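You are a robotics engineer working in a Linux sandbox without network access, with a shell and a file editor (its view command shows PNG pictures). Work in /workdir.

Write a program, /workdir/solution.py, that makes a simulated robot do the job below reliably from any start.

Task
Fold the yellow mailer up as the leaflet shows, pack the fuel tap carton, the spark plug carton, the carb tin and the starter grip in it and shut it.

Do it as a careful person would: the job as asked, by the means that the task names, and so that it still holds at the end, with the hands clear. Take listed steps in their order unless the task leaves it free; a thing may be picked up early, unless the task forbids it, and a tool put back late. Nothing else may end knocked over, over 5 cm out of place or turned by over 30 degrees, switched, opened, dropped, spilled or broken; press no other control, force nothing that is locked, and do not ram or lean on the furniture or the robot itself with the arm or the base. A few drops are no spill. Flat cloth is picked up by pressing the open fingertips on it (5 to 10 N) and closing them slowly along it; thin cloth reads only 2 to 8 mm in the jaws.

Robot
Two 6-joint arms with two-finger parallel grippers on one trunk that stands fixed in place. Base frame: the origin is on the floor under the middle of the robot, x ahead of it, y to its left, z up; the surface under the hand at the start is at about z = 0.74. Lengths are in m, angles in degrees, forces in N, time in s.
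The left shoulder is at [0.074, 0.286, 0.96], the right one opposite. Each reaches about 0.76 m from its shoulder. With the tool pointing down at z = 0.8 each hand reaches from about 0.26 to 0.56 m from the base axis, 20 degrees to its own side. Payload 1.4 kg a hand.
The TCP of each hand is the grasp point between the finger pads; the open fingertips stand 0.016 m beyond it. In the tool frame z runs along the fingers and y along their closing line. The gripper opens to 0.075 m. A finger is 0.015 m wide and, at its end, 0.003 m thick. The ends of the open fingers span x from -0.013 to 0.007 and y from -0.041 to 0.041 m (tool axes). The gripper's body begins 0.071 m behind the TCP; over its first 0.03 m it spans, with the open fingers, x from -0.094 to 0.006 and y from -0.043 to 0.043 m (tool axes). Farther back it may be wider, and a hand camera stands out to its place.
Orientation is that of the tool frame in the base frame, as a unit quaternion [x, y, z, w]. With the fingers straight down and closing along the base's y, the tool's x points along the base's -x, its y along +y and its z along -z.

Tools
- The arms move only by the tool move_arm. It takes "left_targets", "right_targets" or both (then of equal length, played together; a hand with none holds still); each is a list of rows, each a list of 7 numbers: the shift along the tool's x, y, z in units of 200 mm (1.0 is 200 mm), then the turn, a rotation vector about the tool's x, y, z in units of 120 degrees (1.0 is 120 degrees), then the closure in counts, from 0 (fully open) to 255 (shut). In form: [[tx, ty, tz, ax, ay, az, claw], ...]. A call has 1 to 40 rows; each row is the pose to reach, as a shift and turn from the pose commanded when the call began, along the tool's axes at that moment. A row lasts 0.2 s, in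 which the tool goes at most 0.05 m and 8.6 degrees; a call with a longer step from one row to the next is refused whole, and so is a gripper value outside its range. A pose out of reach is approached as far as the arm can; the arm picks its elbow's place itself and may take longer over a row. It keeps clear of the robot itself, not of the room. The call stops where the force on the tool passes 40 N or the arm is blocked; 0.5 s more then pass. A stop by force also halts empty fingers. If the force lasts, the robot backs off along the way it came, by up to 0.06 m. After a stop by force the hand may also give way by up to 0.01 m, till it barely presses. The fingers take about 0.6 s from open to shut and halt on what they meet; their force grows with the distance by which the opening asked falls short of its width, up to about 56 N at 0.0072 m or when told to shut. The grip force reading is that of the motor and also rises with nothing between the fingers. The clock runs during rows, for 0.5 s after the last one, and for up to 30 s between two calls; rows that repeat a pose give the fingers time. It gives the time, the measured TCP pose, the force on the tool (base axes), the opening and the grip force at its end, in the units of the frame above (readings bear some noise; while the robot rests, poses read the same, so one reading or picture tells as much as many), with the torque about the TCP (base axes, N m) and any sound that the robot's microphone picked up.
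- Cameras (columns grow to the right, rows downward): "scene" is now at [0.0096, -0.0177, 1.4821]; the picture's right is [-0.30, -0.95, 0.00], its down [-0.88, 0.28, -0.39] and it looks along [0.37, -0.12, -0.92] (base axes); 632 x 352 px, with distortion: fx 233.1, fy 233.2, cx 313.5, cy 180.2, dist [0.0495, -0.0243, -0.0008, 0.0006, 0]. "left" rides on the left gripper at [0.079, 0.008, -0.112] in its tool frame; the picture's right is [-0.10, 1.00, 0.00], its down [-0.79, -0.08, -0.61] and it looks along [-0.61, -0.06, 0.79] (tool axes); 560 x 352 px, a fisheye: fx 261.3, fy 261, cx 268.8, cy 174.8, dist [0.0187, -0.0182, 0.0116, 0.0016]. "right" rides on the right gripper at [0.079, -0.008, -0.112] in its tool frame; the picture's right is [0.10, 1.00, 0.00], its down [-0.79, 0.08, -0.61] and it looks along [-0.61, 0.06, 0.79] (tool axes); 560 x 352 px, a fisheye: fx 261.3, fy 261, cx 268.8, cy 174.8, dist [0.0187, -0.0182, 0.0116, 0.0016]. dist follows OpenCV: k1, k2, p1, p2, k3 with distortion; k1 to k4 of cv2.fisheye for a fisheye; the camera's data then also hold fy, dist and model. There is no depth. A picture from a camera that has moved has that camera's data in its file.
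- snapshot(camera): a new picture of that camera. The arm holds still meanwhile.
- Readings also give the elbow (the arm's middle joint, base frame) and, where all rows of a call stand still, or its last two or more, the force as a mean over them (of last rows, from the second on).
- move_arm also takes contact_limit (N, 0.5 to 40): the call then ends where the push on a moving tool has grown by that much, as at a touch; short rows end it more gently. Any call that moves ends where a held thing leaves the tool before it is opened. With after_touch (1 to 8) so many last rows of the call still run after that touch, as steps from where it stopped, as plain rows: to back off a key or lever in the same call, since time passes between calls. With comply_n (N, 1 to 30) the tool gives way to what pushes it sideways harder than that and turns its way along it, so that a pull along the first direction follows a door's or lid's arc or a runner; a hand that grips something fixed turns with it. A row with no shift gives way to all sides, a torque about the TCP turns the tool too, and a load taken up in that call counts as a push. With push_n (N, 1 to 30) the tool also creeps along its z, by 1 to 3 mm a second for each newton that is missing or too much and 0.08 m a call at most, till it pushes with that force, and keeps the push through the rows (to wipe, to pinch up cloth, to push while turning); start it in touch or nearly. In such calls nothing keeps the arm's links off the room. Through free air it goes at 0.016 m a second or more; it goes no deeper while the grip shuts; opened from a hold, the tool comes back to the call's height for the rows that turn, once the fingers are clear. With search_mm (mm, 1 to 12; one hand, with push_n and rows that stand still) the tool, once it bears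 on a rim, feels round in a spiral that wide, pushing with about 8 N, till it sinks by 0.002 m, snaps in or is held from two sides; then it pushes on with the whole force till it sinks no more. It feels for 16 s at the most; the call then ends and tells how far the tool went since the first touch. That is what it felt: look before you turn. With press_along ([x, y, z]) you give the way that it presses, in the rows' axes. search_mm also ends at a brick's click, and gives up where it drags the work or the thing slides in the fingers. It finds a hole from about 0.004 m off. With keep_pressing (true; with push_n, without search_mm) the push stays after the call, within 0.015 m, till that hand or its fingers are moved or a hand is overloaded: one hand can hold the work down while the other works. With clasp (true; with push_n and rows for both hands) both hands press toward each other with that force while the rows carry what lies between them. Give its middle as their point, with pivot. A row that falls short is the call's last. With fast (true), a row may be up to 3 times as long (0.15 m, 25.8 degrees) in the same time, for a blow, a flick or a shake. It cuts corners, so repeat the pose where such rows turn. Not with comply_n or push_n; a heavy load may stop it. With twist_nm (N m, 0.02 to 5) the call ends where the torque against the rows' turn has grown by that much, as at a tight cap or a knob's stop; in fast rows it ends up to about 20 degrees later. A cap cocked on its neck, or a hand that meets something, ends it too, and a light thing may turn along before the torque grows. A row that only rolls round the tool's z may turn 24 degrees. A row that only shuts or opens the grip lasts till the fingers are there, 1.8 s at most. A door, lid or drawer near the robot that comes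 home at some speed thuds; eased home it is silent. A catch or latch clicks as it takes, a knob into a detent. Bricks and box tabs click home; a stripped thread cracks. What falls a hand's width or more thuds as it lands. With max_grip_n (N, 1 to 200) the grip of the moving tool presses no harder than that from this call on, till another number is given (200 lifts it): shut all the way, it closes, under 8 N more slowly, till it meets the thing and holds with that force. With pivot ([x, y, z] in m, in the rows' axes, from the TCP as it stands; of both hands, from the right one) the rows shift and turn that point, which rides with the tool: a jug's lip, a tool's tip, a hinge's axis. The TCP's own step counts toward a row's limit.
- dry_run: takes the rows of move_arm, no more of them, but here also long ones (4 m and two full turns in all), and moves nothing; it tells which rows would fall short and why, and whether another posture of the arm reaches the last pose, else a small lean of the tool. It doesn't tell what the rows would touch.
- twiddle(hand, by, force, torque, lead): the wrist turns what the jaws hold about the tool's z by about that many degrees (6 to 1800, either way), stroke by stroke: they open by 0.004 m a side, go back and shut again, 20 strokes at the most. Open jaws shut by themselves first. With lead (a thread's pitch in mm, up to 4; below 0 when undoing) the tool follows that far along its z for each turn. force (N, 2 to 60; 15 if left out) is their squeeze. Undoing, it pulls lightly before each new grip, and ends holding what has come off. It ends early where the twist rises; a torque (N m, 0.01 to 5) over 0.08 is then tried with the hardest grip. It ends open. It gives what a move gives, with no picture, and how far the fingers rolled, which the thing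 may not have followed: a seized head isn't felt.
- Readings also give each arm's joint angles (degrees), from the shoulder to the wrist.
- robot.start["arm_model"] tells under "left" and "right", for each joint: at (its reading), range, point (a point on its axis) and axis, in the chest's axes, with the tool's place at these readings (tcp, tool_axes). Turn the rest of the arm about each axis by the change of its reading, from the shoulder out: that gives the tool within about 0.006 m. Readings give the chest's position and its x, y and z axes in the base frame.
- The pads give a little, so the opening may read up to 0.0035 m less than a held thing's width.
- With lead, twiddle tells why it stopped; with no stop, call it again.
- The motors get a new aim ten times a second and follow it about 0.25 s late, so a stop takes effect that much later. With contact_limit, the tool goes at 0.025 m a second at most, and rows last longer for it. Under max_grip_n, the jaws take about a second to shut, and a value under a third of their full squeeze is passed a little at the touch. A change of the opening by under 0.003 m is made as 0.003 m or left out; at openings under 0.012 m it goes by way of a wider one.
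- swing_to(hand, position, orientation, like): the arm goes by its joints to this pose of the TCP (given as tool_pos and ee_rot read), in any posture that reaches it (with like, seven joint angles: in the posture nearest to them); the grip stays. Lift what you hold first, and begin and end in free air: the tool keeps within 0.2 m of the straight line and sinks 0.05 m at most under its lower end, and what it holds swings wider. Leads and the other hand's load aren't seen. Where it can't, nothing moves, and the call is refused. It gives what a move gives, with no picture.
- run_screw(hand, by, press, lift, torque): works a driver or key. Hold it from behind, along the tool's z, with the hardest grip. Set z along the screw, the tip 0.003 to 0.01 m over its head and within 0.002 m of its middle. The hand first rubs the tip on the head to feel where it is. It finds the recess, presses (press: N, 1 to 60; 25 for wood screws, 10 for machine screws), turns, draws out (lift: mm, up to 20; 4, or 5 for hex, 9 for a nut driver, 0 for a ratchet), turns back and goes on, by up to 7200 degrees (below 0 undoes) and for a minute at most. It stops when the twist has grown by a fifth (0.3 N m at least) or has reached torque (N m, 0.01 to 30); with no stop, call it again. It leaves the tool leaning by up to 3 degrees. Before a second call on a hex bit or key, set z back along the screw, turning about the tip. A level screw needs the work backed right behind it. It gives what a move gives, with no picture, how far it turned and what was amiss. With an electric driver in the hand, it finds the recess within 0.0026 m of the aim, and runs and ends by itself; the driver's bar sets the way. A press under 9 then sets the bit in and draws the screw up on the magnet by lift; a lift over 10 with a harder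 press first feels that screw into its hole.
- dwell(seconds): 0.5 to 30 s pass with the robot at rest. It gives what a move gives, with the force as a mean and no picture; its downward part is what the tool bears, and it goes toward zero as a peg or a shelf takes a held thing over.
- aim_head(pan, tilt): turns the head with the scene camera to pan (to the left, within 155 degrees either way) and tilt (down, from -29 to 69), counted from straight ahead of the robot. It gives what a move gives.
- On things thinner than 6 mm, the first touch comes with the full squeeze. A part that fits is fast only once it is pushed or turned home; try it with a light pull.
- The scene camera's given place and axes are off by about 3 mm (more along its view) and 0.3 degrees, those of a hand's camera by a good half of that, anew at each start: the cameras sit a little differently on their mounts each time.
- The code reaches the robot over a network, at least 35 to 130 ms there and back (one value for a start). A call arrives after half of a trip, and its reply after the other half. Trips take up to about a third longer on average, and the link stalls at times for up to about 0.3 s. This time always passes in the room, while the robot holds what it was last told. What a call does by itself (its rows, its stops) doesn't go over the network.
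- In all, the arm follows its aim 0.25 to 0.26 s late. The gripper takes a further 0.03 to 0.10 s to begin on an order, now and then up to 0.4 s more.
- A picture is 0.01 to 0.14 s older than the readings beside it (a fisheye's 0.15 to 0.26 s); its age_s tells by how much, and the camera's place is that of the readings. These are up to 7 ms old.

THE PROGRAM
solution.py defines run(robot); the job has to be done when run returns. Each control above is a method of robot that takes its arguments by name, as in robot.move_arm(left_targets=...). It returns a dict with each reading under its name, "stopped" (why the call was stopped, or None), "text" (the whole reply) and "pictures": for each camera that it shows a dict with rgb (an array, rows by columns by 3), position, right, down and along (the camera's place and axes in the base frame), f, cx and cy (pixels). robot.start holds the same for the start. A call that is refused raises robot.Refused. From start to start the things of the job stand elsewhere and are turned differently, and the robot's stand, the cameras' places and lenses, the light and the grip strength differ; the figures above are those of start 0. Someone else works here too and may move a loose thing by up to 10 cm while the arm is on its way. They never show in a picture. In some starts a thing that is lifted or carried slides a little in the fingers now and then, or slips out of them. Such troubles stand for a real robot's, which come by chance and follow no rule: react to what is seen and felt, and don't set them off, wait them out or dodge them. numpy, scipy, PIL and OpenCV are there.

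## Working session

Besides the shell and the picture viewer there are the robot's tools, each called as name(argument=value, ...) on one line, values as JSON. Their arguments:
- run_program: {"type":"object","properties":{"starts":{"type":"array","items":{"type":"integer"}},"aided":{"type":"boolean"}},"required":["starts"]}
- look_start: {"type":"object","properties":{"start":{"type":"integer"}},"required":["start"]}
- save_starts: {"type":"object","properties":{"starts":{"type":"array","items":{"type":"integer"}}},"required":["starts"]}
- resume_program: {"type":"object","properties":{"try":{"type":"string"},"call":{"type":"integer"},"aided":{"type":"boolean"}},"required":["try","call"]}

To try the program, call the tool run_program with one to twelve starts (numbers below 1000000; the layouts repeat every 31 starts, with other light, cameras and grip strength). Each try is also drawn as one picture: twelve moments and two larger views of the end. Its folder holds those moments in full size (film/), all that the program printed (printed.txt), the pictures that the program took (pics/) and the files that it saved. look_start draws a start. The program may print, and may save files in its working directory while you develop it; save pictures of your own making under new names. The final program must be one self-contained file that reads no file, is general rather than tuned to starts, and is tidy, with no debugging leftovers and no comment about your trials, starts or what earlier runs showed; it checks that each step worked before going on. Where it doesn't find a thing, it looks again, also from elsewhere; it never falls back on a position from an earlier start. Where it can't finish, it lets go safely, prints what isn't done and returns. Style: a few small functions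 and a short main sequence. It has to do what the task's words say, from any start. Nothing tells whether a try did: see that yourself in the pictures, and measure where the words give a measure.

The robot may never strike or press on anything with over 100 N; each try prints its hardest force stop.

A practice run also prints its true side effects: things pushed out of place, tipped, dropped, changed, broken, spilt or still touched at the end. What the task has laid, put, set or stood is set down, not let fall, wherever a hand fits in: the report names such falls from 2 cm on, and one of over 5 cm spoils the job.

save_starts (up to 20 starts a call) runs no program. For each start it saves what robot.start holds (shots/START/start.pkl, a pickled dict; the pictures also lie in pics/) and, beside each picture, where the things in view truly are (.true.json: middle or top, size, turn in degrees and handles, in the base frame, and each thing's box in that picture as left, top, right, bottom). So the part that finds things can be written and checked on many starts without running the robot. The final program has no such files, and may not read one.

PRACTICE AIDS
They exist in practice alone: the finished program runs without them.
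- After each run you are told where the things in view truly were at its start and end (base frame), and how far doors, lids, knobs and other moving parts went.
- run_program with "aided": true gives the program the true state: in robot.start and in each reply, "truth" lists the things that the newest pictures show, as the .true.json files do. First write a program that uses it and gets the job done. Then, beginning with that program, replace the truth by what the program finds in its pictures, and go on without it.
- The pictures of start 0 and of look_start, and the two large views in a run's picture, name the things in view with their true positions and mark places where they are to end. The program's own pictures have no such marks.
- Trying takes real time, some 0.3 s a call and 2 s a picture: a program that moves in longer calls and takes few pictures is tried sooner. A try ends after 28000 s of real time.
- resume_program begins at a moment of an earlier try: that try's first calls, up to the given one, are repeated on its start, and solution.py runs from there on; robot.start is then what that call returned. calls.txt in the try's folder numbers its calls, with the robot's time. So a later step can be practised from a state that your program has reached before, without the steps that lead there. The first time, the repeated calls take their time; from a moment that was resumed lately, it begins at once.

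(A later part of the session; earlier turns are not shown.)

```bash
cd /workdir && cat s/a_geom.py s/b_arm.py s/c_box.py
```

```text
"""Folds the yellow mailer, packs the four items in it and shuts it.

The arms are soft and read some degrees off, so they are first calibrated against pictures of the flat blank. Creased
card springs back, so each panel is bent well past its place. STEPS, at the end, lists the work with a check for each step.
"""
import itertools
import re
from collections import namedtuple
from contextlib import suppress
from functools import partial

import cv2
import numpy as np
from scipy import ndimage
from scipy.linalg import block_diag
from scipy.spatial.transform import Rotation

# Lengths are in mm and angles in degrees; a pose is a 4x4 matrix.
EX, EY, EZ = np.eye(3)
SIDE = {'left': 1, 'right': -1}
BOTH = LEFT, RIGHT = 1, -1


class Trouble(Exception):
    """A step did not work."""


# ---- Geometry ----

def unit(v):
    v = np.asarray(v, float)
    return v / (np.linalg.norm(v, axis=-1, keepdims=True) + 1e-12)


def frame(rot=np.eye(3), at=(0, 0, 0)):
    pose = np.eye(4)
    pose[:3, :3], pose[:3, 3] = rot, at
    return pose


def shift(x=0, y=0, z=0):
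    return frame(at=(x, y, z))


def turn(axis, angle, about=(0, 0, 0)):
    rot = cv2.Rodrigues(np.asarray(axis, float) * np.radians(angle))[0]
    return frame(rot, about - rot @ np.asarray(about, float))


def inv(pose):
    return frame(pose[:3, :3].T, -pose[:3, :3].T @ pose[:3, 3])


def apply(pose, points):
    return np.asarray(points, float) @ pose[:3, :3].T + pose[:3, 3]


def rotvec(rot):
    return Rotation.from_matrix(rot).as_rotvec(degrees=True)


def gap(a, b):
    """Shift and turn (a rotation vector) that take pose a to pose b."""
    return np.r_[b[:3, 3] - a[:3, 3], rotvec(b[:3, :3] @ a[:3, :3].T)]


def nudge(pose, step):
    """A pose moved by such a shift and turn."""
    return frame(turn(step[3:], 1)[:3, :3] @ pose[:3, :3], pose[:3, 3] + step[:3])


def twist(axis, about, at):
    """What one degree about an axis does to a pose at a point."""
    return np.r_[np.radians(np.cross(axis, at - about)), axis]


def on_table(x, y, yaw=0):
    return shift(x, y, 740) @ turn(EZ, yaw)


def place_of(pose):
    """The x, y and yaw of something that lies on the table."""
    return np.r_[pose[:2, 3], np.degrees(np.arctan2(pose[1, 0], pose[0, 0]))]


TABLE = on_table(0, 0)


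# ---- The arms ----

class Arm:
    """One arm's kinematics, and a model of how its true pose differs from its readings."""
    JOINTS = [0, 1, 3, 4, 5, 6]
    STIFFNESS = np.array([80, 80, 80, 10, 10, 10])
    MIDDLE = np.array([30, 40, 90, 40, 90, 0])
    # Expected size of: joint offsets, joint gains, sag per N m, base tilt, base shift, camera shift, camera turn.
    SPREAD = np.r_[0.7, 1.5, 1.5, 4, 1.5, 1.5, [0.5] * 6, 0.1, 0.15, 0.6, 0.6, 0.5, 1, 12, 4, 4, [1.5] * 3, [0.25] * 3]

    def __init__(self, start, name):
        model, chest = start['arm_model'][name], np.array(start['chest position'])
        self.name, self.side = name, SIDE[name]
        self.at, self.range, self.axes = (np.array(model[k])[self.JOINTS] for k in ('at', 'range', 'axis'))
        self.axes = unit(self.axes)
        self.points = 1000 * (np.array(model['point'])[self.JOINTS] + chest)
        self.home = frame(Rotation.from_matrix(np.transpose(model['tool_axes'])).as_matrix(), 1000 * (model['tcp'] + chest))
        self.error = np.zeros(len(self.SPREAD))
        self.read(start)
        self.set_aim((self.q, np.zeros(3), self.width))
        self.mount = inv(self.reading) @ camera_pose(start['pictures'][name])

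    def read(self, reply):
        name = self.name
        self.reading = frame(Rotation.from_quat(reply[name + '_ee_rot']).as_matrix(), 1000 * np.array(reply[name + '_tool_pos']))
        self.angles, self.width = list(reply[name + '_joint angles']), 1000 * reply[name + '_grip_width']
        self.q = self.solve(self.reading, np.array(self.angles)[self.JOINTS], self.nominal)[0]

    def nominal(self, q):
        """The tool's pose at these joint angles, with each joint's place and axis."""
        pose, points, axes = np.eye(4), [], []
        for point, axis, angle in zip(self.points, self.axes, q - self.at):
            points.append(apply(pose, point))
            axes.append(pose[:3, :3] @ axis)
            pose = pose @ turn(axis, angle, point)
        return pose @ self.home, np.array(points), np.array(axes)

    def joint_terms(self, q):
        """How each offset, gain and sag coefficient enters the joint angles."""
        tool, points, axes = self.nominal(q)
        masses = np.array([1.4, 1.0, 0.8, 0.7])
        centres = np.array([points[1:3].mean(0), points[2:4].mean(0), points[3::2].mean(0), apply(tool, [0, 0, -110])])
        torque = [np.cross(masses[i:] @ (centres[i:] - points[i + 1]), -0.0098 * EZ) @ axes[i + 1] for i in range(4)]
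        return np.c_[np.eye(6), np.diag((q - self.MIDDLE) / 57), np.eye(6)[:, 1:5] * torque]

    def actual(self, q):
        """Like nominal, for where the arm truly is at these readings."""
        error = self.error
        tool, points, axes = self.nominal(q + self.joint_terms(q) @ error[:16])
        base = shift(*error[18:21]) @ turn([*error[16:18], 0], 1, self.points[0])
        return base @ tool, apply(base, points), axes @ base[:3, :3].T

    def camera(self, q):
        """The hand camera's true pose, and its change with each term of the error."""
        tool, points, axes = self.actual(q)
        pose = tool @ self.mount @ nudge(np.eye(4), self.error[21:])
        at, rot = pose[:3, 3], pose[:3, :3]
        joints = np.array([twist(a, p, at) for a, p in zip(axes, points)]).T
        return pose, np.c_[joints @ self.joint_terms(q), twist(EX, points[0], at), twist(EY, points[0], at),
                           np.eye(6)[:, :3], np.kron(np.eye(2), rot)]

    def solve(self, pose, q, forward):
        """Joint angles near q that give this pose, and by how much they miss it."""
        weight = np.array([1, 1, 1, 3, 3, 3])
        for _ in range(40):
            tool, points, axes = forward(q)
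            miss = gap(tool, pose) * weight
            if np.linalg.norm(miss) < 0.03:
                break
            jac = np.c_[np.radians(np.cross(axes, tool[:3, 3] - points)), axes].T * weight[:, None]
            step = jac.T @ np.linalg.solve(jac @ jac.T + 0.01 * np.eye(6), miss)
            q = np.clip(q + step * min(1, 25 / np.abs(step).max()), *self.range.T)
        return q, np.linalg.norm(miss)

    def tips(self, q):
        return self.actual(q)[0] @ shift(z=16)

    def reach(self, tips, q, slack=15):
        """Joint angles near q that truly bring the fingertips to this pose; to get far, the hand may lean by slack."""
        axis = unit(np.cross(tips[:3, 2], tips[:3, 3] - self.points[1]))
        for lean in np.arange(0, slack + 1, 1.5):
            found, miss = self.solve(turn(axis, lean, tips[:3, 3]) @ tips @ shift(z=-16), q, self.actual)
            if miss < 1 and found[2] > 18:
                return found
        raise Trouble(f'the {self.name} hand cannot reach {tips[:3, 3].round()}')

    def pressing(self, q, force):
        """The pose to command so that the soft joints push with this force at q, as far as they can without a stop."""
        tool, points, axes = self.actual(q)
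        torque = np.cross(axes, apply(tool, [0, 0, 16]) - points) @ force / 1000
        bend = np.degrees(torque / self.STIFFNESS)
        trail = np.linalg.norm(np.radians(bend) @ np.cross(axes, tool[:3, 3] - points))
        return self.nominal(q + bend * 108 / max(trail, 108))[0]

    def set_aim(self, aim):
        self.aim, self.command = aim, self.pressing(*aim[:2])

    def targets(self, aims):
        """The rows of move_arm for these aims."""
        steps = [(inv(self.command) @ self.pressing(q, force), opening) for q, force, opening in aims]
        return [np.r_[step[:3, 3] / 200, rotvec(step[:3, :3]) / 120, np.clip(255 - 3.4 * opening, 0, 255)].tolist()
                for step, opening in steps]

    # Balls (x, y, z, radius) that outline a finger, half of the hand, the wrist and the forearm.
    BALLS = [np.array(b, float) for b in (
        [(8, 5, 14, 4), (4, 14, -5, 5), (8, 17, -36, 9), (-27, 13, -23, 6), (-62, 26, -53, 8), (4, 22, -64, 11), (-93, 19, -72, 9)],
        [(-88, 29, -97, 9), (-6, 44, -91, 8), (-50, 36, -110, 12), (-43, 0, -140, 28), (-44, 0, -175, 33),
         (104, 6, -120, 9), (90, 6, -136, 11), (80, 8, -112, 10), (48, 0, -108, 11)],
        [(73, -12, -3, 24), (68, -12, 32, 23), (2, 16, 56, 34), (9, -17, 54, 36), (-64, 6, -5, 26)],
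        [(-20, 0, 13, 44), (18, 0, 50, 35), (12, 0, 100, 37), (20, 0, 150, 35), (20, 0, 200, 35)])]

    def outline(self, joints, opening):
        """Balls that outline the hand, wrist and forearm, from the result of nominal or actual."""
        tool, points, axes = joints
        wrist, mirror = apply(tool, [-44, 0, -166]), np.diag([1, -1, 1, 1])
        back, fore = unit(points[3] - wrist), unit(points[2] - points[3])
        finger = shift(0, opening / 2)
        frames = [(tool @ finger, 0), (tool @ mirror @ finger, 0), (tool, 1), (tool @ mirror, 1),
                  (frame(np.c_[axes[4], axes[3], back], wrist), 2), (frame(np.c_[np.cross(axes[3], fore), axes[3], fore], points[3]), 3)]
        return np.vstack([np.c_[apply(f, self.BALLS[i][:, :3]), self.BALLS[i][:, 3]] for f, i in frames])


def apart(a, b):
    """The clearance between two sets of balls."""
    return (np.linalg.norm(a[:, None, :3] - b[:, :3], axis=2) - a[:, 3:] - b[:, 3]).min()


def off_stand(balls):
    """The clearance between balls and the beam that the arms stand on."""
    return (np.hypot(np.maximum(balls[:, 0] - 152, 0), balls[:, 2] - np.clip(balls[:, 2], 797, 863)) - balls[:, 3]).min()


def camera_pose(picture):
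    axes = np.transpose([picture[k] for k in ('right', 'down', 'along')])
    return frame(Rotation.from_matrix(axes).as_matrix(), 1000 * np.asarray(picture['position']))


# ---- The mailer's shape ----

def mirrored(points):
    return [(x, -y) for x, y in points[::-1]]


def blank_panels():
    """Each panel's parent, a point on its crease, the way it extends from there, and its outline, in the flat blank.

    The blank's x runs from the front wall to the lid and its y to the left; side is 1 (left) or -1 (right).
    """
    def whole(half):
        return half + mirrored(half)

    panels = {'base': (None, None, None, whole([(66.5, 108.2), (-66.5, 108.2)])),
              'front': ('base', (-66.5, 0), -EX, whole([(-66.5, 104.9), (-129.5, 104.9), (-129.5, 12), (-121, 8.5), (-117.5, 0.1)])),
              'back': ('base', (66.5, 0), EX, whole([(129.5, 104.9), (66.5, 104.9)])),
              'lid': ('back', (129.5, 0), EX, whole([(259.5, 97.4), (129.5, 97.4)])),
              'tuck': ('lid', (259.5, 0), EX, whole([(316.5, 74.5), (311.2, 87.2), (298.5, 92.5), (259.5, 92.5)]))}
    ear = [(126, 104.9), (126, 143), (110, 167.2), (74, 167.2), (70, 163), (70, 104.9)]
    inner = [(63.5, 178.1), (60.5, 238.3), (47, 238.3), (46, 241), (24.5, 241), (23.5, 238.3)]
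    inner += [(-x, y) for x, y in inner[::-1]]
    wing = [(255, 97.4), (235, 151.5), (183, 151.5), (150, 128), (135, 110), (131, 97.4)]
    for side in (1, -1):
        for name, parent, crease, outline in (
                ('front ear', 'front', 104.9, [(-x, y) for x, y in ear[::-1]]), ('back ear', 'back', 104.9, ear),
                ('outer', 'base', 108.2, [(67, 108.2), (67, 171.2), (-67, 171.2), (-67, 108.2)]),
                ('top', ('outer', side), 171.2, [(65, 171.2), (65, 178.1), (-65, 178.1), (-65, 171.2)]),
                ('inner', ('top', side), 178.1, inner), ('wing', 'lid', 97.4, wing)):
            panels[name, side] = (parent, (0, side * crease), side * EY, outline if side > 0 else mirrored(outline))
    return panels


PANELS = blank_panels()


def panel_poses(angles):
    """Where each panel of the flat blank goes when the creases stand at these angles."""
    poses = {'base': np.eye(4)}
    for name, (parent, crease, way, _) in list(PANELS.items())[1:]:
        poses[name] = poses[parent] @ turn(np.cross(way, EZ), angles.get(name, 0), (*crease, 1.5))
    return poses
```

```bash
cd /workdir && cat s/d_eye.py s/e_rig.py
```

```text
# ---- Seeing the mailer ----

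class View:
    """A picture, sorted into yellow card, wood and the rest."""

    def __init__(self, picture):
        self.picture, self.pose = picture, camera_pose(picture)
        self.red, self.green, self.blue = np.log(cv2.GaussianBlur(picture['rgb'].astype(np.float32), (0, 0), 0.7) + 4).transpose(2, 0, 1)
        warmth = self.red - self.blue
        self.black = (self.red < 4.5) & (warmth < 2.65 - self.red / 2) & (warmth > -0.25) & (abs(self.red - self.green - 0.15) < 0.35)
        self.warm = (warmth > 0.45) & (self.red - self.green > -0.1) & (self.red > 3.1)
        self.yellow = 2.3 * self.green - 1.3 * self.red - self.blue - 0.44
        self.vote = (np.clip(5 * self.yellow, -1, 1) * (self.warm & ~self.black))[::2, ::2]
        self.hidden = np.zeros_like(self.warm)

    def hide(self, balls):
        """Marks the part of the picture that these balls span."""
        ends = balls[:, None, :3] + 1.5 * balls[:, None, 3:] * np.r_[np.eye(3), -np.eye(3)]
        hull = cv2.convexHull(self.project(ends.reshape(-1, 3)).astype(np.int32))
        self.hidden = cv2.fillConvexPoly(np.uint8(self.hidden), hull, 1) > 0

    def project(self, points):
        x, y, z = np.moveaxis(apply(inv(self.pose), points), -1, 0)
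        lens = self.picture
        if lens['model'] == 'fisheye':
            radius = np.hypot(x, y) + 1e-9
            angle = np.arctan2(radius, z)
            scale = angle * np.polyval([*lens['dist'][::-1], 1], np.minimum(angle, 1.3) ** 2) / radius
            u, v = x * scale, y * scale
        else:
            k1, k2, p1, p2, k3 = lens['dist']
            x, y = x / np.maximum(z, 1), y / np.maximum(z, 1)
            square = np.minimum(x * x + y * y, 3)
            scale = np.polyval([k3, k2, k1, 1], square)
            u, v = x * scale + 2 * p1 * x * y + p2 * (square + 2 * x * x), y * scale + p1 * (square + 2 * y * y) + 2 * p2 * x * y
        return np.stack([lens['f'] * u + lens['cx'], lens['fy'] * v + lens['cy']], -1)

    def silhouette(self, rims):
        """The mailer's panels drawn at half the picture's size."""
        mask = np.zeros(self.vote.shape, np.uint8)
        for pixels in np.split(self.project(rims), RIM_ENDS):
            cv2.fillPoly(mask, [np.round(8 * pixels).astype(np.int32)], 1, shift=4)
        return mask

    def edges(self, rims, axes, reach):
        """Where the mailer's outline meets the wood: which rim points, their miss in pixels, and its change with their place."""
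        middle = (rims + rims[RIM_NEXT]) / 2
        along = unit(rims[RIM_NEXT] - rims)
        pixels = self.project(middle)
        slopes = self.project(middle[:, None] + np.eye(3)) - pixels[:, None]
        normal = unit(np.einsum('ni,nij->nj', along, slopes)) @ [[0, 1], [-1, 0]]
        slope = np.einsum('nij,nj->ni', slopes, normal)
        outward = np.sign((np.cross(along, axes) * slope).sum(1))[:, None]
        normal, slope = normal * outward, slope * outward
        pixels = pixels + normal * 1.5 * np.abs((axes * slope).sum(1))[:, None]
        free = np.flatnonzero(sample(self.silhouette(rims), (pixels + 4 * normal) / 2, 0, 1) == 0)
        steps = np.arange(-reach - 3, reach + 4)
        line = pixels[free, None] + steps[:, None] * normal[free, None]
        yellow, warm = sample(self.yellow, line), sample(self.warm, line, 0)
        inside, before, after, outside = yellow[:, 1:-6], yellow[:, 3:-4], yellow[:, 4:-3], yellow[:, 6:-1]
        found = (before > 0) & (after <= 0) & (inside > 0.05) & (outside < -0.05) & (inside - outside > 0.3)
        found &= warm[:, :-7] & warm[:, 4:-3] & warm[:, 7:]
        miss = np.where(found, steps[3:-4] + before / np.maximum(before - after, 1e-6), np.inf)
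        miss = np.take_along_axis(miss, np.abs(miss).argmin(1)[:, None], 1)[:, 0]
        seen = np.isfinite(miss)
        return free[seen], miss[seen], slope[free[seen]]


def sample(image, pixels, order=1, beyond=0):
    return ndimage.map_coordinates(image, [pixels[..., 1], pixels[..., 0]], order=order, cval=beyond)


def rim(outline):
    """Closely spaced points round an outline."""
    corners = np.array(outline, float)
    return np.vstack([np.linspace(a, b, int(np.linalg.norm(b - a) / 7) + 1, endpoint=False)
                      for a, b in zip(corners, np.roll(corners, -1, 0))])


def lineage(name):
    """The creases between a panel and the base."""
    return [] if name == 'base' else [name] + lineage(PANELS[name][0])


CREASES = list(PANELS)[1:]
RIMS = [np.pad(rim(panel[3]), ((0, 0), (0, 1)), constant_values=1.5) for panel in PANELS.values()]
RIM_PANEL = np.repeat(np.arange(len(RIMS)), [len(points) for points in RIMS])
RIM_ENDS = np.flatnonzero(np.diff(RIM_PANEL)) + 1
RIM_NEXT = np.concatenate([np.roll(part, -1) for part in np.split(np.arange(len(RIM_PANEL)), RIM_ENDS)])
MOVED_BY = np.array([[crease in lineage(name) for crease in CREASES] for name in PANELS])[RIM_PANEL]


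class Tracker:
    """A Kalman filter for the errors of both arms and of the scene camera, the mailer's place and its creases' angles.

    It fits the outline of the mailer's panels to that of the yellow card in the pictures.
    """
    ERRORS = {'left': slice(0, 27), 'right': slice(27, 54), 'scene': slice(54, 60)}
    PLACE, ANGLES = slice(60, 63), slice(63, 79)

    def __init__(self, arms):
        self.arms = {arm.name: arm for arm in arms}
        self.state = np.zeros(79)
        self.cov = np.diag(np.r_[Arm.SPREAD, Arm.SPREAD, 3, 3, 4, [0.3] * 3, np.zeros(19)] ** 2)
        for arm in arms:
            arm.error = self.state[self.ERRORS[arm.name]]

    @property
    def box(self):
        return on_table(*self.state[self.PLACE])

    @property
    def angles(self):
        return dict(zip(CREASES, self.state[self.ANGLES]))

    def expect(self, index, value, spread):
        """Forgets what was known of a part of the state."""
        self.state[index] = value
        self.cov[index], self.cov[:, index] = 0, 0
        self.cov[index, index] = np.diag(np.square(spread))

    def mailer(self):
        """The panels' rim points with their normals, and a point on each crease with its axis."""
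        poses = [self.box @ pose for pose in panel_poses(self.angles).values()]
        creases = [(apply(pose, (*at, 1.5)), pose[:3, :3] @ np.cross(way, EZ))
                   for pose, (_, at, way, _) in zip(poses[1:], list(PANELS.values())[1:])]
        return np.vstack(list(map(apply, poses, RIMS))), np.array(poses)[RIM_PANEL, :3, 2], np.array(creases)

    def camera(self, name, view):
        """The camera's true pose, and its change with each term of its error."""
        if name in self.arms:
            return self.arms[name].camera(self.arms[name].q)
        given = camera_pose(view.picture)
        return given @ nudge(np.eye(4), self.state[self.ERRORS[name]]), np.kron(np.eye(2), given[:3, :3])

    def score(self, views):
        rims = self.mailer()[0]
        return sum((view.silhouette(rims) * view.vote).sum() for view in views.values())

    def fit(self, views, reaches=(30, 24, 18, 12, 8, 6, 4, 3, 3)):
        """Brings the state into line with the pictures; gives its new covariance and the number of edge points that fit."""
        prior = np.r_[self.state, np.zeros(6 * len(views))]
        state, wobble = prior.copy(), np.tile([0.8] * 3 + [0.2] * 3, len(views))
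        certainty = np.linalg.inv(block_diag(self.cov + 1e-6 * np.eye(79), np.diag(wobble ** 2)))
        for reach in reaches:
            rims, normals, creases = self.mailer()
            matrix, vector, count = certainty.copy(), certainty @ (prior - state), 0
            for number, (name, view) in enumerate(views.items()):
                own = slice(79 + 6 * number, 85 + 6 * number)
                pose, change = self.camera(name, view)
                view.pose = nudge(pose, state[own])
                which, miss, slope = view.edges(rims, normals, reach if name in self.arms else max(3, reach // 2))
                points = (rims + rims[RIM_NEXT])[which] / 2
                jac = np.zeros((len(which), len(state)))
                jac[:, own] = -np.c_[slope, np.radians(np.cross(points - pose[:3, 3], slope))]
                jac[:, self.ERRORS[name]] = jac[:, own] @ change
                jac[:, self.PLACE] = np.c_[slope[:, :2], np.radians(np.cross(points - self.box[:3, 3], slope)[:, 2])]
                lever = np.cross(creases[:, 1], points[:, None] - creases[:, 0])
                jac[:, self.ANGLES] = np.radians(np.einsum('nci,ni->nc', lever, slope)) * MOVED_BY[which]
                noise = 0.5 + (slope ** 2).sum(1) + (reach / 6) ** 2
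                weight = 1 / (noise + miss ** 2)
                matrix += jac.T * weight @ jac
                vector += jac.T @ (weight * miss)
                count += (miss ** 2 < noise).sum()
            state += np.linalg.solve(matrix, vector)
            self.state[:] = state[:79]
        return np.linalg.inv(matrix)[:79, :79], count

    def scan(self, views, index, values, cost):
        """Sets terms of the state to those of the values that explain the pictures best."""
        scores = []
        for value in values:
            self.state[index] = value
            scores.append(self.score(views))
        self.state[index] = values[np.argmax(scores - cost)]

    def find(self, view):
        """Looks for the mailer all over the table in the scene picture."""
        card = ndimage.binary_opening(top_view(view, [view.yellow * view.warm], GRID)[0] > 0, iterations=2)
        blobs, count = ndimage.label(card)
        if not count:
            raise Trouble('the mailer is not in sight')
        spot = GRID[blobs == np.bincount(blobs[card]).argmax()].mean(0)[:2]
        self.scan({'scene': view}, self.PLACE, [(*spot - turn(EZ, yaw)[:2, 0] * ahead, yaw)
                                                for yaw in range(-180, 180, 10) for ahead in (0, 30, 60, 90)], np.zeros(1))
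        self.expect(self.PLACE, self.state[self.PLACE], (30, 30, 10))

    def misfit(self, views):
        """The share of the mailer's silhouette in which the pictures show bare wood."""
        rims = self.mailer()[0]
        votes = np.concatenate([view.vote[view.silhouette(rims) > 0] for view in views.values()])
        return (votes < -0.5).sum() / max(1, (votes != 0).sum())

    def calibrate(self, views):
        """Learns the errors of arms and cameras from pictures of the flat blank."""
        self.cov[self.PLACE, self.PLACE] += np.diag([0.01, 0.01, 0.001])
        self.cov, _ = self.fit(views)

    def track(self, views, box, expected, known):
        """Finds the mailer near this place, with creases near their expected angles, at their known ones, or as they were."""
        self.cov = np.zeros_like(self.cov)
        angles = list({**self.angles, **known, **expected}.values())
        self.expect(self.ANGLES, angles, [20 if name in expected else 0.1 if name in known else 2 for name in CREASES])
        self.expect(self.PLACE, place_of(box), (10, 10, 5))
        self.settle(views, expected)
        if self.misfit(views) > 0.08:
            near, score = self.state.copy(), self.score(views)
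            self.state[self.ANGLES] = angles
            self.find(views['scene'])
            self.settle(views, expected)
            if self.score(views) < 1.05 * score:
                self.state[:] = near

    def settle(self, views, expected):
        """Fits roughly, tries all angles for the expected creases, then fits finely."""
        self.fit(views, (24, 16, 10))
        for index, name in enumerate(CREASES, self.ANGLES.start):
            if name in expected:
                values = np.arange(-10, 150, 5)
                self.scan(views, index, values, np.abs(values - expected[name]) / 2)
        self.fit(views, (12, 8, 6, 4, 3, 3))


def grid(x, y, length, width, step):
    """Points on the table round (x, y)."""
    rows, columns = np.mgrid[-length / 2:length / 2:step, -width / 2:width / 2:step]
    return np.stack([x + rows, y + columns, 0 * rows + TABLE[2, 3]], -1)


def top_view(view, images, points):
    """What these images of a view show at these points."""
    pixels = view.project(points)
    return np.array([sample(np.float32(image), pixels) for image in images])


GRID = grid(460, 0, 620, 1160, 3)


# ---- Moving and looking ----

MIRROR = np.diag([1., -1, 1, 1])
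Tip = namedtuple('Tip', 'pose opening force')


def tip(x, y, z, yaw=0, pitch=0, lean=0, opening=0, finger=0, force=(0, 0, 0)):
    """A way point of the right hand's fingertips; the left hand takes its mirror image.

    Pitch points the fingers away from the camera's side, lean towards +y. With finger (-1 or 1) the place is that of
    one open finger. Force (N) is what the tips are to push with.
    """
    pose = shift(x, y, z) @ turn(EZ, yaw) @ turn(EX, lean) @ turn(EY, 180 - pitch) @ shift(0, -finger * opening / 2)
    return Tip(pose, opening, np.array(force, float))


def moved(point, x=0, y=0, z=0, opening=None):
    """A way point shifted, and without its push."""
    return Tip(shift(x, y, z) @ point.pose, point.opening if opening is None else opening, np.zeros(3))


class Rig:
    """Moves the two arms through way points, and keeps what is known of the table."""

    def __init__(self, robot):
        self.robot = robot
        self.arms = {side: Arm(robot.start, name) for name, side in SIDE.items()}
        self.eye = Tracker(self.arms.values())
        self.box, self.angles = TABLE, self.eye.angles
        self.places, self.room, self.edge, self.adrift = {}, None, None, set()
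        self.holder, self.load, self.clicks = None, None, 0
        self.known, self.worked = {}, set()

    def call(self, control, **arguments):
        """Works a control of the robot and takes in its readings."""
        try:
            reply = getattr(self.robot, control)(**arguments)
        except self.robot.Refused as refusal:
            raise Trouble(f'{control} was refused: {refusal}') from refusal
        self.clicks += reply['text'].count('click')
        for arm in self.arms.values():
            arm.read(reply)
        return reply

    def place(self, side, point, base=None):
        """A way point, given in the mailer's frame or another, in the robot's frame."""
        base = self.box if base is None else base
        if side == LEFT:
            point = Tip(MIRROR @ point.pose @ MIRROR, point.opening, point.force * [1, -1, 1])
        return Tip(base @ point.pose, point.opening, base[:3, :3] @ point.force)

    def aim(self, side):
        """The way point that this hand was last sent to."""
        arm = self.arms[side]
        q, force, opening = arm.aim
        return self.place(side, Tip(inv(self.box) @ arm.tips(q), opening, force @ self.box[:3, :3]), np.eye(4))

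    def where(self, side):
        """The fingertips' place in the mailer's frame, mirrored for the left hand."""
        arm = self.arms[side]
        return (inv(self.box) @ arm.tips(arm.q))[:3, 3] * [1, -side, 1]

    def plan(self, ways, pace, straight):
        """For each row, each arm's joint angles, force and opening."""
        last = {side: self.arms[side].aim for side in ways}
        rows = []
        for points in zip(*ways.values()):
            goals = dict(zip(ways, points))
            ends = {side: self.arms[side].reach(goals[side].pose, last[side][0]) for side in ways}
            starts = {side: self.arms[side].tips(last[side][0]) for side in ways}
            count = 1
            for side, goal in goals.items():
                step = gap(starts[side], goal.pose)
                count = max(count, np.linalg.norm(step[:3]) / pace, np.linalg.norm(step[3:]) / min(6, pace),
                            np.abs(ends[side] - last[side][0]).max() / 6, np.linalg.norm(goal.force - last[side][1]) * 4 / pace)
            for share in np.linspace(0, 1, int(np.ceil(count)) + 1)[1:]:
                row = {}
                for side, goal in goals.items():
                    q, force, opening = (a + (b - a) * share for a, b in zip(last[side], (ends[side], goal.force, goal.opening)))
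                    if straight:
                        q = self.arms[side].reach(nudge(starts[side], gap(starts[side], goal.pose) * share), q)
                    row[side] = q, force, opening
                rows.append(row)
            last = rows[-1]
        return rows

    def play(self, rows, **options):
        """Sends the rows. A stop takes the push off both hands; where only something slid out of the jaws, they go on."""
        while rows:
            part = rows[:40]
            targets = {self.arms[side].name + '_targets': self.arms[side].targets([row[side] for row in part]) for side in part[0]}
            reply = self.call('move_arm', **targets, **options)
            stop = reply['stopped'] or ('out of reach' if 'as far as the arm can' in reply['text'] else '')
            at = re.search(r'row (\d+)', stop)
            done = min(int(at[1]), len(part)) if at else len(part)
            aims = {side: part[done - 1].get(side, arm.aim) for side, arm in self.arms.items()}
            for side, arm in self.arms.items():
                arm.set_aim((arm.q, np.zeros(3), aims[side][2]) if stop else aims[side])
            for side in BOTH if stop else ():
                self.anchor(side)
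            if stop and 'left the tool' not in stop:
                raise Trouble(f'the arm stopped: {stop}')
            if stop:
                self.play([{side: [a + (b - a) * share for a, b in zip(arm.aim, aims[side])] for side, arm in self.arms.items()}
                           for share in (0.25, 0.5, 0.75, 1)])
            rows = rows[done:]

    def move(self, ways, pace=8, base=None, straight=True, **options):
        """Takes the hands (a dict by side) through their way points, at pace mm a row."""
        ways = {side: [self.place(side, point, base) for point in way] for side, way in ways.items()}
        self.play(self.plan(ways, pace, straight), **options)

    def go(self, sides, *way, **options):
        """Takes one hand, or both as mirror images, along straight lines."""
        self.move({int(side): way for side in np.ravel(sides)}, **options)

    def travel(self, sides, *way, **options):
        self.go(sides, *way, pace=30, straight=False, **options)

    def lift(self, side, height=80):
        self.go(side, moved(self.aim(side)), moved(self.aim(side), z=height), pace=15)

    def park(self, sides=BOTH):
        """Takes hands to where their cameras overlook the mailer."""
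        self.travel(sides, tip(0, -275, 150, yaw=45, pitch=25, lean=10), base=on_table(350, self.box[1, 3]))
        for side in self.adrift.intersection(np.ravel(sides)):
            self.anchor(side)

    def anchor(self, side):
        """Sends a hand to its way point outright. Rows are relative, so a stop or a row that fell short leaves it off."""
        arm = self.arms[side]
        self.adrift.add(side)
        with suppress(Trouble):
            self.call('swing_to', hand=arm.name, position=(arm.command[:3, 3] / 1000).tolist(), like=arm.angles,
                      orientation=Rotation.from_matrix(arm.command[:3, :3]).as_quat().tolist())
            self.adrift.discard(side)

    def follow(self, side, *way, gain=1, lead=(0, 0, 0)):
        """Takes a hand through way points, sending it on each time by as much as it has trailed them; gives that lead."""
        for point in way:
            self.go(side, point._replace(pose=shift(*lead) @ point.pose), pace=5)
            lead = np.clip(lead + gain * (point.pose[:3, 3] - self.where(side)), -25, 25)
        return lead

    def can_go(self, side, *way, base):
        """Whether the robot itself finds these way points within reach."""
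        arm = self.arms[side]
        aims = [row[side] for row in self.plan({side: [self.place(side, point, base) for point in way]}, 20, False)]
        return 'fall short' not in self.robot.dry_run(**{arm.name + '_targets': arm.targets(aims[::-1][::len(aims) // 40 + 1][::-1])})['text']

    def wait(self, seconds=0.5):
        self.call('dwell', seconds=seconds)

    def pictures(self, *cameras):
        self.wait()
        views = {name: View(self.robot.snapshot(camera=name)['pictures'][name]) for name in cameras}
        for name, view in views.items():
            view.pose = self.eye.camera(name, view)[0]
            if name in SIDE:
                arm = self.arms[SIDE[name]]
                for finger in np.split(arm.outline(arm.actual(arm.q), arm.aim[2])[:14], 2):
                    view.hide(finger)
        return views

    def look(self, expected=(), hidden=()):
        """Measures the mailer's place and angles, given those expected of worked creases and assumed of hidden ones."""
        unloaded = [arm.name for arm in self.arms.values() if np.linalg.norm(arm.aim[1]) < 4]
        views = self.pictures('scene', *unloaded)
        self.worked.update(expected)
        held = {'front': 91} if self.holder else {}
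        self.eye.track(views, self.box, dict(expected), {**self.known, **held, **dict(hidden)})
        self.box, self.angles = self.eye.box, self.eye.angles
        self.confirm(views)

    def confirm(self, views):
        if self.eye.misfit(views) > 0.17:
            raise Trouble('the mailer does not look as it should')

    def look_afresh(self):
        """Measures all creases that have been worked and are still free."""
        self.look({name: self.angles[name] for name in self.worked if name not in self.known})

    def clearance(self, points):
        """How far these points lie from the leaflet and whatever else leans back at the far side of the table."""
        feet = points[:, :2] - np.outer(points[:, 2] - TABLE[2, 3], (0.3, 0))
        return ndimage.map_coordinates(self.room, (feet - GRID[0, 0, :2]).T / 3, order=1, mode='nearest')
```

```bash
cd /workdir && cat s/f_items.py s/i_shut.py s/j_main.py
```

```text
# ---- Finding and moving the items ----

def blue(view):
    return view.red - view.blue < -0.1


def black(view):
    return view.black & ~ndimage.binary_dilation(ndimage.binary_opening(blue(view)), iterations=7)


# Each item's colour in a picture, how much of it has that colour, the points (x, y) that it covers, its size along y
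# and z, and its place in the mailer (x, y, its tilt towards the lid and the hand's yaw).
Item = namedtuple('Item', 'name colour share covers width height slot')
ITEMS = [Item('fuel tap carton', lambda view: view.red - view.green < -0.2, 0.35,
              lambda x, y: (abs(x) < 33) & (abs(y) < 21), 42, 22, (21, -39, -5, 90)),
         Item('carb tin', lambda view: view.red - view.green > 0.8, 0.7,
              lambda x, y: np.hypot(x, y) < 24.5, 49, 19, (-26, -49, 0, 0)),
         Item('starter grip', black, 0.8,
              lambda x, y: (abs(x) < np.where(y < 0, 38, 10)) & (abs(y) < 20), 40, 19, (22, 39, -6, 90)),
         Item('spark plug carton', blue, 0.35,
              lambda x, y: (abs(x) < 44) & (abs(y) < 12), 24, 22, (-25, 26, 3, 90))]
TIN = ITEMS[1]


def spot(item, views, points):
    """How well the item fits the pictures on this patch of table (1 at best), and where."""
    step = points[1, 0, 0] - points[0, 0, 0]
    points = points + EZ * item.height / 2
    disc = cv2.getStructuringElement(cv2.MORPH_ELLIPSE, (int(9 / step) * 2 + 1,) * 2)
    shown, bare, seen = 0, 0, 0
    for view in views:
        colour, warm, visible = top_view(view, np.array([item.colour(view), view.warm, ~view.hidden]) & ~view.hidden, points) > 0.5
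        colour = cv2.morphologyEx(np.uint8(colour), cv2.MORPH_CLOSE, disc)
        shown, bare, seen = shown + colour, bare + warm * (1 - colour), seen + (visible | colour)
    solid = cv2.GaussianBlur(np.float32((seen - bare) / (seen + bare + 1e-6)), (0, 0), 2 / step)
    coloured = np.float32(shown / (seen + 1e-6) / item.share)
    span = np.arange(-(63 // step), 63 // step + 1) * step
    best = 0, None
    for yaw in np.arange(0, 360, 2 * step):
        inside = np.uint8(item.covers(*np.moveaxis(np.dstack(np.meshgrid(span, span, indexing='ij')) @ turn(EZ, yaw)[:2, :2], -1, 0)))
        around = cv2.dilate(inside, disc, iterations=2) - inside
        fit = cv2.filter2D(solid, -1, inside / inside.sum() - around / around.sum())
        fit *= np.minimum(cv2.filter2D(coloured, -1, inside / inside.sum()), 1) ** 2
        if fit.max() > best[0]:
            best = fit.max(), on_table(*points[fit > 0.995 * fit.max()].mean(0)[:2], yaw)
    return best


ASIDE = tip(280, -420, 210)
OUTLOOKS = [ASIDE, tip(300, -340, 170, yaw=-35), tip(310, -260, 170, yaw=10, pitch=5), tip(300, -330, 150, yaw=75, pitch=5)]


def search(rig, item):
    """Looks for an item all over the table, from several places."""
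    views = []
    for outlook in OUTLOOKS:
        rig.travel(BOTH, outlook, base=TABLE)
        views += rig.pictures('scene', 'left', 'right').values()
    fit, place = spot(item, views, GRID)
    if fit < 0.08:
        raise Trouble(f'the {item.name} is not in sight')
    rig.places[item] = place


def jaws(item, yaw, pitch, lean=0):
    """The hand round an item, in the item's frame."""
    opening = min(item.width + 32, 75)
    point = tip(0, 0, 13 + opening / 2 * abs(np.sin(np.radians(lean))), yaw, pitch, lean, opening)
    return point._replace(pose=point.pose @ shift(z=8))


def fits(rig, side, point, base):
    """Whether the hand can come down to this way point, clear of the stand and of the things at the back."""
    arm = rig.arms[side]
    q, room = arm.MIDDLE * [0, 1, 1, 1, 1, 0], np.inf
    for height in (0, HOVER / 2, HOVER):
        try:
            q = arm.reach(rig.place(side, moved(point, z=height), base).pose, q, slack=0)
        except Trouble:
            return False
        balls = arm.outline(arm.actual(q), point.opening)
        room = min(room, off_stand(balls))
        if min(room, (rig.clearance(balls) - balls[:, 3]).min()) < 8 or np.abs(q[:, None] - arm.range).min() < 5:
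            return False
    return room > 30 or rig.can_go(side, moved(point, z=HOVER), point, base=base)


HOVER = 95
# The hand's pitch, lean and skew on an item, the plainest first.
GRASPS = sorted(itertools.product((15, 0, 30, -15, 42, -30), (0, 8, -8, 15, -15), (0, 12, -12, 25, -25)),
                key=lambda grasp: abs(grasp[0] - 15) / 15 + abs(grasp[1]) / 4 + abs(grasp[2]) / 8)


def choose_grasp(rig, item):
    """A hand for an item, and its yaw, pitch and lean on it."""
    x, y, yaw = place_of(rig.places[item])
    side = LEFT if y > 0 else RIGHT
    headings = [0, 180] if item is not TIN else range(0, 360, 20)
    headings = sorted(headings, key=lambda heading: -np.cos(np.radians(heading - side * yaw)))
    for (pitch, lean, skew), heading in itertools.product(GRASPS, headings):
        if fits(rig, side, jaws(item, heading + skew, pitch, lean), rig.places[item]):
            return side, (heading + skew, pitch, lean)
    raise Trouble(f'the {item.name} is out of reach')


def sight(rig, side, item):
    """Where the hand's camera shows an item, near where it was; None if it is not there."""
    x, y, _ = place_of(rig.places[item])
    views = rig.pictures(rig.arms[side].name).values()
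    for size in (180, 330):
        fit, place = spot(item, views, grid(max(x, rig.edge + size / 2 - 50), y, size, size, 1.5))
        if fit > 0.35:
            return place


def find_again(rig, side, item):
    """Measures an item's place anew; tells whether it lay under the hand, as expected."""
    before, place = rig.places[item], sight(rig, side, item)
    if place is None:
        search(rig, item)
        return False
    rig.places[item] = place
    return np.linalg.norm(place[:2, 3] - before[:2, 3]) < 20


def holds(rig, side, item):
    return abs(rig.arms[side].width - item.width) < 9


def pick(rig, item):
    """Takes an item from the table; gives the hand and its way point in the item's frame."""
    for _ in range(4):
        side, grasp = choose_grasp(rig, item)
        rig.travel(side, moved(jaws(item, *grasp), z=HOVER), base=rig.places[item])
        if not find_again(rig, side, item):
            continue
        place, (side, grasp) = rig.places[item], choose_grasp(rig, item)
        point = jaws(item, *grasp)
        rig.travel(side, moved(point, z=45), base=place)
        rig.go(side, point, base=place)
        rig.wait()
        if rig.where(side)[2] < point.pose[2, 3] + 7:
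            point = moved(point, opening=0)
            rig.go(side, point, base=place, max_grip_n=25)
            rig.go(side, moved(point, z=35), base=place)
            if holds(rig, side, item):
                rig.load = side, item, point
                return side, point
            rig.go(side, moved(point, z=2), moved(jaws(item, *grasp), z=2), base=place)
        rig.lift(side, 60)
    raise Trouble(f'the {item.name} could not be picked up')


def set_down(rig, side, item, point, base):
    """Lowers the held item to this place and lets go of it there."""
    rig.go(side, moved(point, z=14), base=base, pace=12)
    arm = rig.arms[side]
    trail = arm.tips(arm.aim[0])[:3, 3] - arm.tips(arm.q)[:3, 3]
    rig.places[item], base = base, shift(*np.clip(trail[:2], -6, 6), -2) @ base
    rig.go(side, point, base=base, pace=4)
    held, loose = holds(rig, side, item), moved(point, opening=min(arm.width + 12, 75))
    rig.load = None
    rig.go(side, loose, base=base)
    rig.go(side, moved(loose, z=HOVER), base=base, pace=12)
    if not held:
        lost(rig, item)


def lost(rig, item):
    rig.load = None
    search(rig, item)
    raise Trouble(f'the {item.name} slipped out of the fingers')


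def in_the_way(rig, item):
    return abs(rig.places[item][1, 3]) < 405


def put_aside(rig, item):
    """Moves an item out of the space that the folding needs."""
    side, point = pick(rig, item)
    others = np.array([place[:2, 3] for other, place in rig.places.items() if other is not item])
    heading = -side * np.degrees(np.arctan2(-point.pose[1, 0], -point.pose[0, 0]))
    spots = [on_table(x, side * 455, side * slant - heading) for slant in (0, 25, -25, 50, -50) for x in (335, 450, 390)]
    spots.sort(key=lambda at: -min(110, np.linalg.norm(others - at[:2, 3], axis=1).min()))
    for at in spots:
        if fits(rig, side, point, at):
            rig.travel(side, moved(point, z=40), base=at)
            set_down(rig, side, item, point, at)
            return find_again(rig, side, item)
    raise Trouble(f'there is no room for the {item.name}')


# ---- Packing and shutting ----

def packed(rig, item):
    return (np.abs(place_of(inv(rig.box) @ rig.places[item])[:2]) < (60, 90)).all()


def pack(rig, item):
    """Sets an item down in its place in the mailer."""
    if packed(rig, item):
        return
    _, (_, pitch, lean) = choose_grasp(rig, item)
    if lean or pitch not in (0, 15):
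        put_aside(rig, item)
    side, point = pick(rig, item)
    x, y, tilt, yaw = item.slot
    heading = -side * np.degrees(np.arctan2(-point.pose[1, 0], -point.pose[0, 0]))
    slot = rig.box @ shift(x, y, 3) @ turn(EY, tilt) @ turn(EZ, -side * yaw - heading)
    beside = rig.box @ shift(-30 - x, side * 200 - y) @ inv(rig.box) @ slot
    rig.travel(side, moved(point, z=42), base=beside)
    if not holds(rig, side, item):
        lost(rig, item)
    rig.go(side, moved(point, z=76), base=beside, pace=15)
    rig.go(side, moved(point, z=76), base=slot, pace=15)
    set_down(rig, side, item, point, slot)
    find_again(rig, side, item)
    finish(rig, {})


def panel(name, angles):
    """The pose of a panel of the lid, once the walls stand."""
    return panel_poses({'back': 88, **angles})[name]


def pinch(name, angles, point, slant, opening=0, back=0, force=(0, 0, 0)):
    """The jaws round a panel of the lid, coming from its side at this slant."""
    ahead = np.array([-np.cos(np.radians(slant)), np.sin(np.radians(slant)), 0])
    pose = panel(name, angles) @ frame(np.c_[np.cross(EZ, ahead), EZ, ahead], (*point, 1.5)) @ shift(z=-back)
    return Tip(pose, opening, np.array(force, float))


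def crease_tuck(rig):
    """Pinches the tuck flap from both sides and bends it forward."""
    def hold(angle, lid, opening=0, back=0, press=0):
        return pinch('tuck', {'lid': lid, 'tuck': angle}, (290, -66), 77, opening, back, -press * EZ)

    lid, tuck = rig.angles['lid'], rig.angles['tuck']
    rig.travel(BOTH, hold(tuck, lid, 50, 50))
    rig.go(BOTH, hold(tuck, lid, 50), hold(tuck, lid), hold(tuck, lid), max_grip_n=20)
    rig.go(BOTH, *[hold(angle, -14, press=min(5, angle / 8)) for angle in (20, 40, 60, 80, 96) if angle > tuck], pace=5)
    rig.wait(10)
    rig.go(BOTH, hold(80, -12, press=3), hold(58, -10), hold(58, -10, 40), hold(58, -10, 40, 50))
    finish(rig, {'tuck': 54, 'lid': lid})


def crease_wings(rig):
    """Pinches a wing with each hand and bends both forward."""
    def hold(angle, opening=0, back=0):
        return pinch(('wing', RIGHT), {'lid': rig.angles['lid'], ('wing', RIGHT): angle}, (205, -124), 75, opening, back)

    rig.travel(BOTH, hold(20, 64, 65))
    rig.go(BOTH, hold(20, 64), hold(20), hold(20), max_grip_n=20)
    rig.go(BOTH, *map(hold, (40, 60, 80, 94)))
    rig.wait(5)
    rig.go(BOTH, hold(75), hold(52), hold(52, 30), hold(52, 30, 60))
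    finish(rig, {('wing', side): 53 for side in BOTH})


def flatten_wing(rig, side):
    """Squeezes a wing flat against the lid, so that it springs back to square."""
    def hold(opening, press=0):
        return tip(-25, -105, 36, pitch=35, opening=opening, force=-press * EZ)

    def straddle(y, front, opening, push=0):
        pose = pinch('lid', {'lid': rig.angles['lid']}, (203, y), 80).pose @ shift(0, front)
        return Tip(turn(EZ, -18, pose[:3, 3]) @ pose @ shift(0, -opening / 2), opening, push * EY)

    rig.travel(-side, moved(hold(30), -40, 0, 70))
    rig.go(-side, hold(30), hold(0), hold(0, 10), max_grip_n=20)
    rig.look()
    rig.travel(side, straddle(-165, 32, 50))
    rig.go(side, straddle(-125, 32, 50), straddle(-110, 32, 50, 0.5), straddle(-97, 32, 50, 2.5), straddle(-66, 32, 45, 2.5),
           straddle(-64, 7, 18), pace=5)
    rig.wait(4)
    rig.go(side, straddle(-66, 28, 45), straddle(-140, 28, 50), pace=5)
    rig.go(-side, hold(0), hold(30), moved(hold(30), -40, 0, 70))
    finish(rig, {('wing', side): 97, 'lid': rig.angles['lid']})


def on_lid(lid, tuck, lean=None, force=(0, 0, 0), radius=38, above=0, behind=0):
    """The front finger on the tuck flap. With no lean given, the other finger is on the lid, or so far behind it."""
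    angles = {'lid': lid, 'tuck': tuck}
    front = apply(panel('tuck', angles), (259.5 + radius, 38, 0))
    span = apply(panel('lid', angles), (221.5, 38, -behind)) - front
    opening = 68
    if lean is None:
        lean, opening = -np.degrees(np.arctan2(span[2], span[0])), min(74, np.linalg.norm(span))
    return tip(*front + above * EZ, 90, 28, lean, opening, 1, force)


def on_top(lid, lean=-6, opening=70, press=0, above=0):
    """The rear finger on the lid."""
    return tip(*apply(panel('lid', {'lid': lid}), (221.5, 38, 0)) + above * EZ, 90, 28, lean, opening, -1, -press * EZ)


def steer_tuck(rig):
    """Lowers the lid by its tuck flap and, with the other hand behind the mailer, steers the flap behind the front wall."""
    def backstop(x, y, z, press=0):
        return tip(x, y, z, yaw=6, lean=55, force=-press * EZ)

    lid, tuck = rig.angles['lid'], rig.angles['tuck']
    rig.travel(RIGHT, moved(on_lid(lid, tuck, -28, radius=30), -30, -60, 50), on_lid(lid, tuck, -28, radius=30, above=22))
    rig.go(RIGHT, on_lid(lid, tuck, -28, radius=30, above=4))
    for angle, bend, lean, radius in ((10, 58, -22, 30), (25, 62, -12, 33), (32, 63, -7, 35), (39, 64, -2, 36), (46, 64, None, 38)):
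        if angle > min(lid, 45):
            rig.go(RIGHT, on_lid(angle, bend, lean, -1.8 * EZ, radius, 1), pace=5)
            if rig.where(RIGHT)[2] > rig.aim(RIGHT).pose[2, 3] + 16:
                raise Trouble('the lid does not come down')
    rig.travel(LEFT, backstop(80, -150, 70))
    rig.go(LEFT, backstop(84, -100, 15), backstop(78, -40, 10), backstop(74, -40, 1), backstop(74, -40, 1, 10), pace=6)
    rig.go(RIGHT, *[on_lid(lid, tuck, force=(push, 0, -press), behind=behind) for lid, tuck, push, press, behind in (
        (48, 80, 1.5, 1, 12), (50, 95, 3, 1, 14), (52, 110, 3.5, 1, 8), (52, 120, 2.5, 1, 0), (54, 126, 1, 2, 0),
        (63, 124, 0.3, 2.5, 0), (70, 122, 0.3, 2.5, 0))], pace=4)
    rig.go(RIGHT, on_top(74, -22, 50, 4), on_top(78, -12, 66, 5), on_top(84, press=6), pace=4)
    rig.go(LEFT, backstop(74, -40, 1), backstop(84, -60, 12), backstop(84, -170, 70))


def shut(rig):
    """Gets the tuck flap in, presses the lid home and looks at the mailer from its sides."""
    lid = rig.angles['lid']
    if lid < 62:
        steer_tuck(rig)
    else:
        rig.travel(RIGHT, on_top(lid, above=60))
        rig.go(RIGHT, on_top(lid), pace=5)
    rig.go(RIGHT, on_top(90, press=8), on_top(91, press=14), pace=4)
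    rig.wait(30)
    rig.go(RIGHT, on_top(90), on_top(90, above=70))
    rig.park()
    rig.travel(BOTH, tip(15, -155, 185, yaw=88, pitch=40))
    rig.look({'lid': 85}, hidden={'tuck': 94, ('wing', LEFT): 92, ('wing', RIGHT): 92})
    if rig.angles['lid'] < 62:
        finish(rig, {'lid': rig.angles['lid'], 'tuck': 65})


# ---- The job ----

def withdraw(rig):
    """Puts back what a hand carries, opens jaws that grip something, and backs both hands away."""
    rig.holder = None
    if rig.load:
        side, item, point = rig.load
        with suppress(Trouble):
            rig.lift(side, 40)
            rig.travel(side, moved(point, z=76), base=rig.places[item])
            set_down(rig, side, item, point, rig.places[item])
        rig.load = None
    for side, arm in rig.arms.items():
        point = moved(rig.aim(side))
        if arm.width > point.opening + 1.5:
            point = moved(point, opening=min(arm.width + 24, 75))
        out = point._replace(pose=point.pose @ shift(z=-55))
        with suppress(Trouble):
            rig.go(side, point, point, out, moved(out, z=30))
    with suppress(Trouble):
        rig.park()


def past(crease, angle):
    return lambda rig: rig.angles[crease] > angle


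def step(goal, check, *actions):
    """An action is a function of the rig, or such a function with its further arguments."""
    return goal, check, [action if isinstance(action, tuple) else (action,) for action in actions]


NAME = {LEFT: 'left', RIGHT: 'right'}
STEPS = [step('find the mailer and the items', lambda rig: len(rig.places) == len(ITEMS), survey),
         step('make room', lambda rig: not any(in_the_way(rig, item) for item in ITEMS), clear_table),
         step('crease the front wall', past('front', 18), square_up, bend_ear, start_front),
         step('crease the back wall', past('back', 15), start_back),
         step('raise the back wall', past('back', 45), draw_near, raise_back),
         step('stand the back wall upright', past('back', 80), draw_near, overbend_back),
         *[step(f'fold in the {NAME[side]} {ear}', past((ear, side), 70), slide_to_work_place, (fold, side))
           for side in BOTH for ear, fold in (('back ear', fold_back_ear), ('front ear', fold_front_ear))],
         step('raise the right wall', past(('outer', RIGHT), 30), raise_right_wall),
         step('roll the right wall in', past(('outer', RIGHT), 80), roll_right_wall),
         step('raise the left wall', past(('outer', LEFT), 30), lean_lid_back, raise_left_wall),
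         step('roll the left wall in', past(('outer', LEFT), 80), roll_left_wall),
         *[step(f'pack the {item.name}', partial(packed, item=item), carry_to_work_place, (pack, item)) for item in ITEMS],
         step('fold the tuck flap', past('tuck', 28), crease_tuck),
         step('crease the wings', lambda rig: all(rig.angles['wing', side] > 22 for side in BOTH), crease_wings),
         *[step(f'fold in the {NAME[side]} wing', past(('wing', side), 75), (flatten_wing, side)) for side in BOTH],
         step('shut the lid', past('lid', 85), shut)]


def carry_out(rig, check, actions):
    """Does a step until its check passes, three times at most."""
    for _ in range(3):
        try:
            for action, *arguments in actions:
                action(rig, *arguments)
            if check(rig):
                return True
        except Trouble as trouble:
            print(trouble)
            withdraw(rig)
            with suppress(Trouble):
                rig.look_afresh()
    return False


def run(robot):
    rig = Rig(robot)
    for number, (_, check, actions) in enumerate(STEPS):
        if not carry_out(rig, check, actions):
            withdraw(rig)
            print('Not done:', ', '.join(goal for goal, _, _ in STEPS[number:]))
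            return
    print('The mailer is folded, packed and shut.')
```

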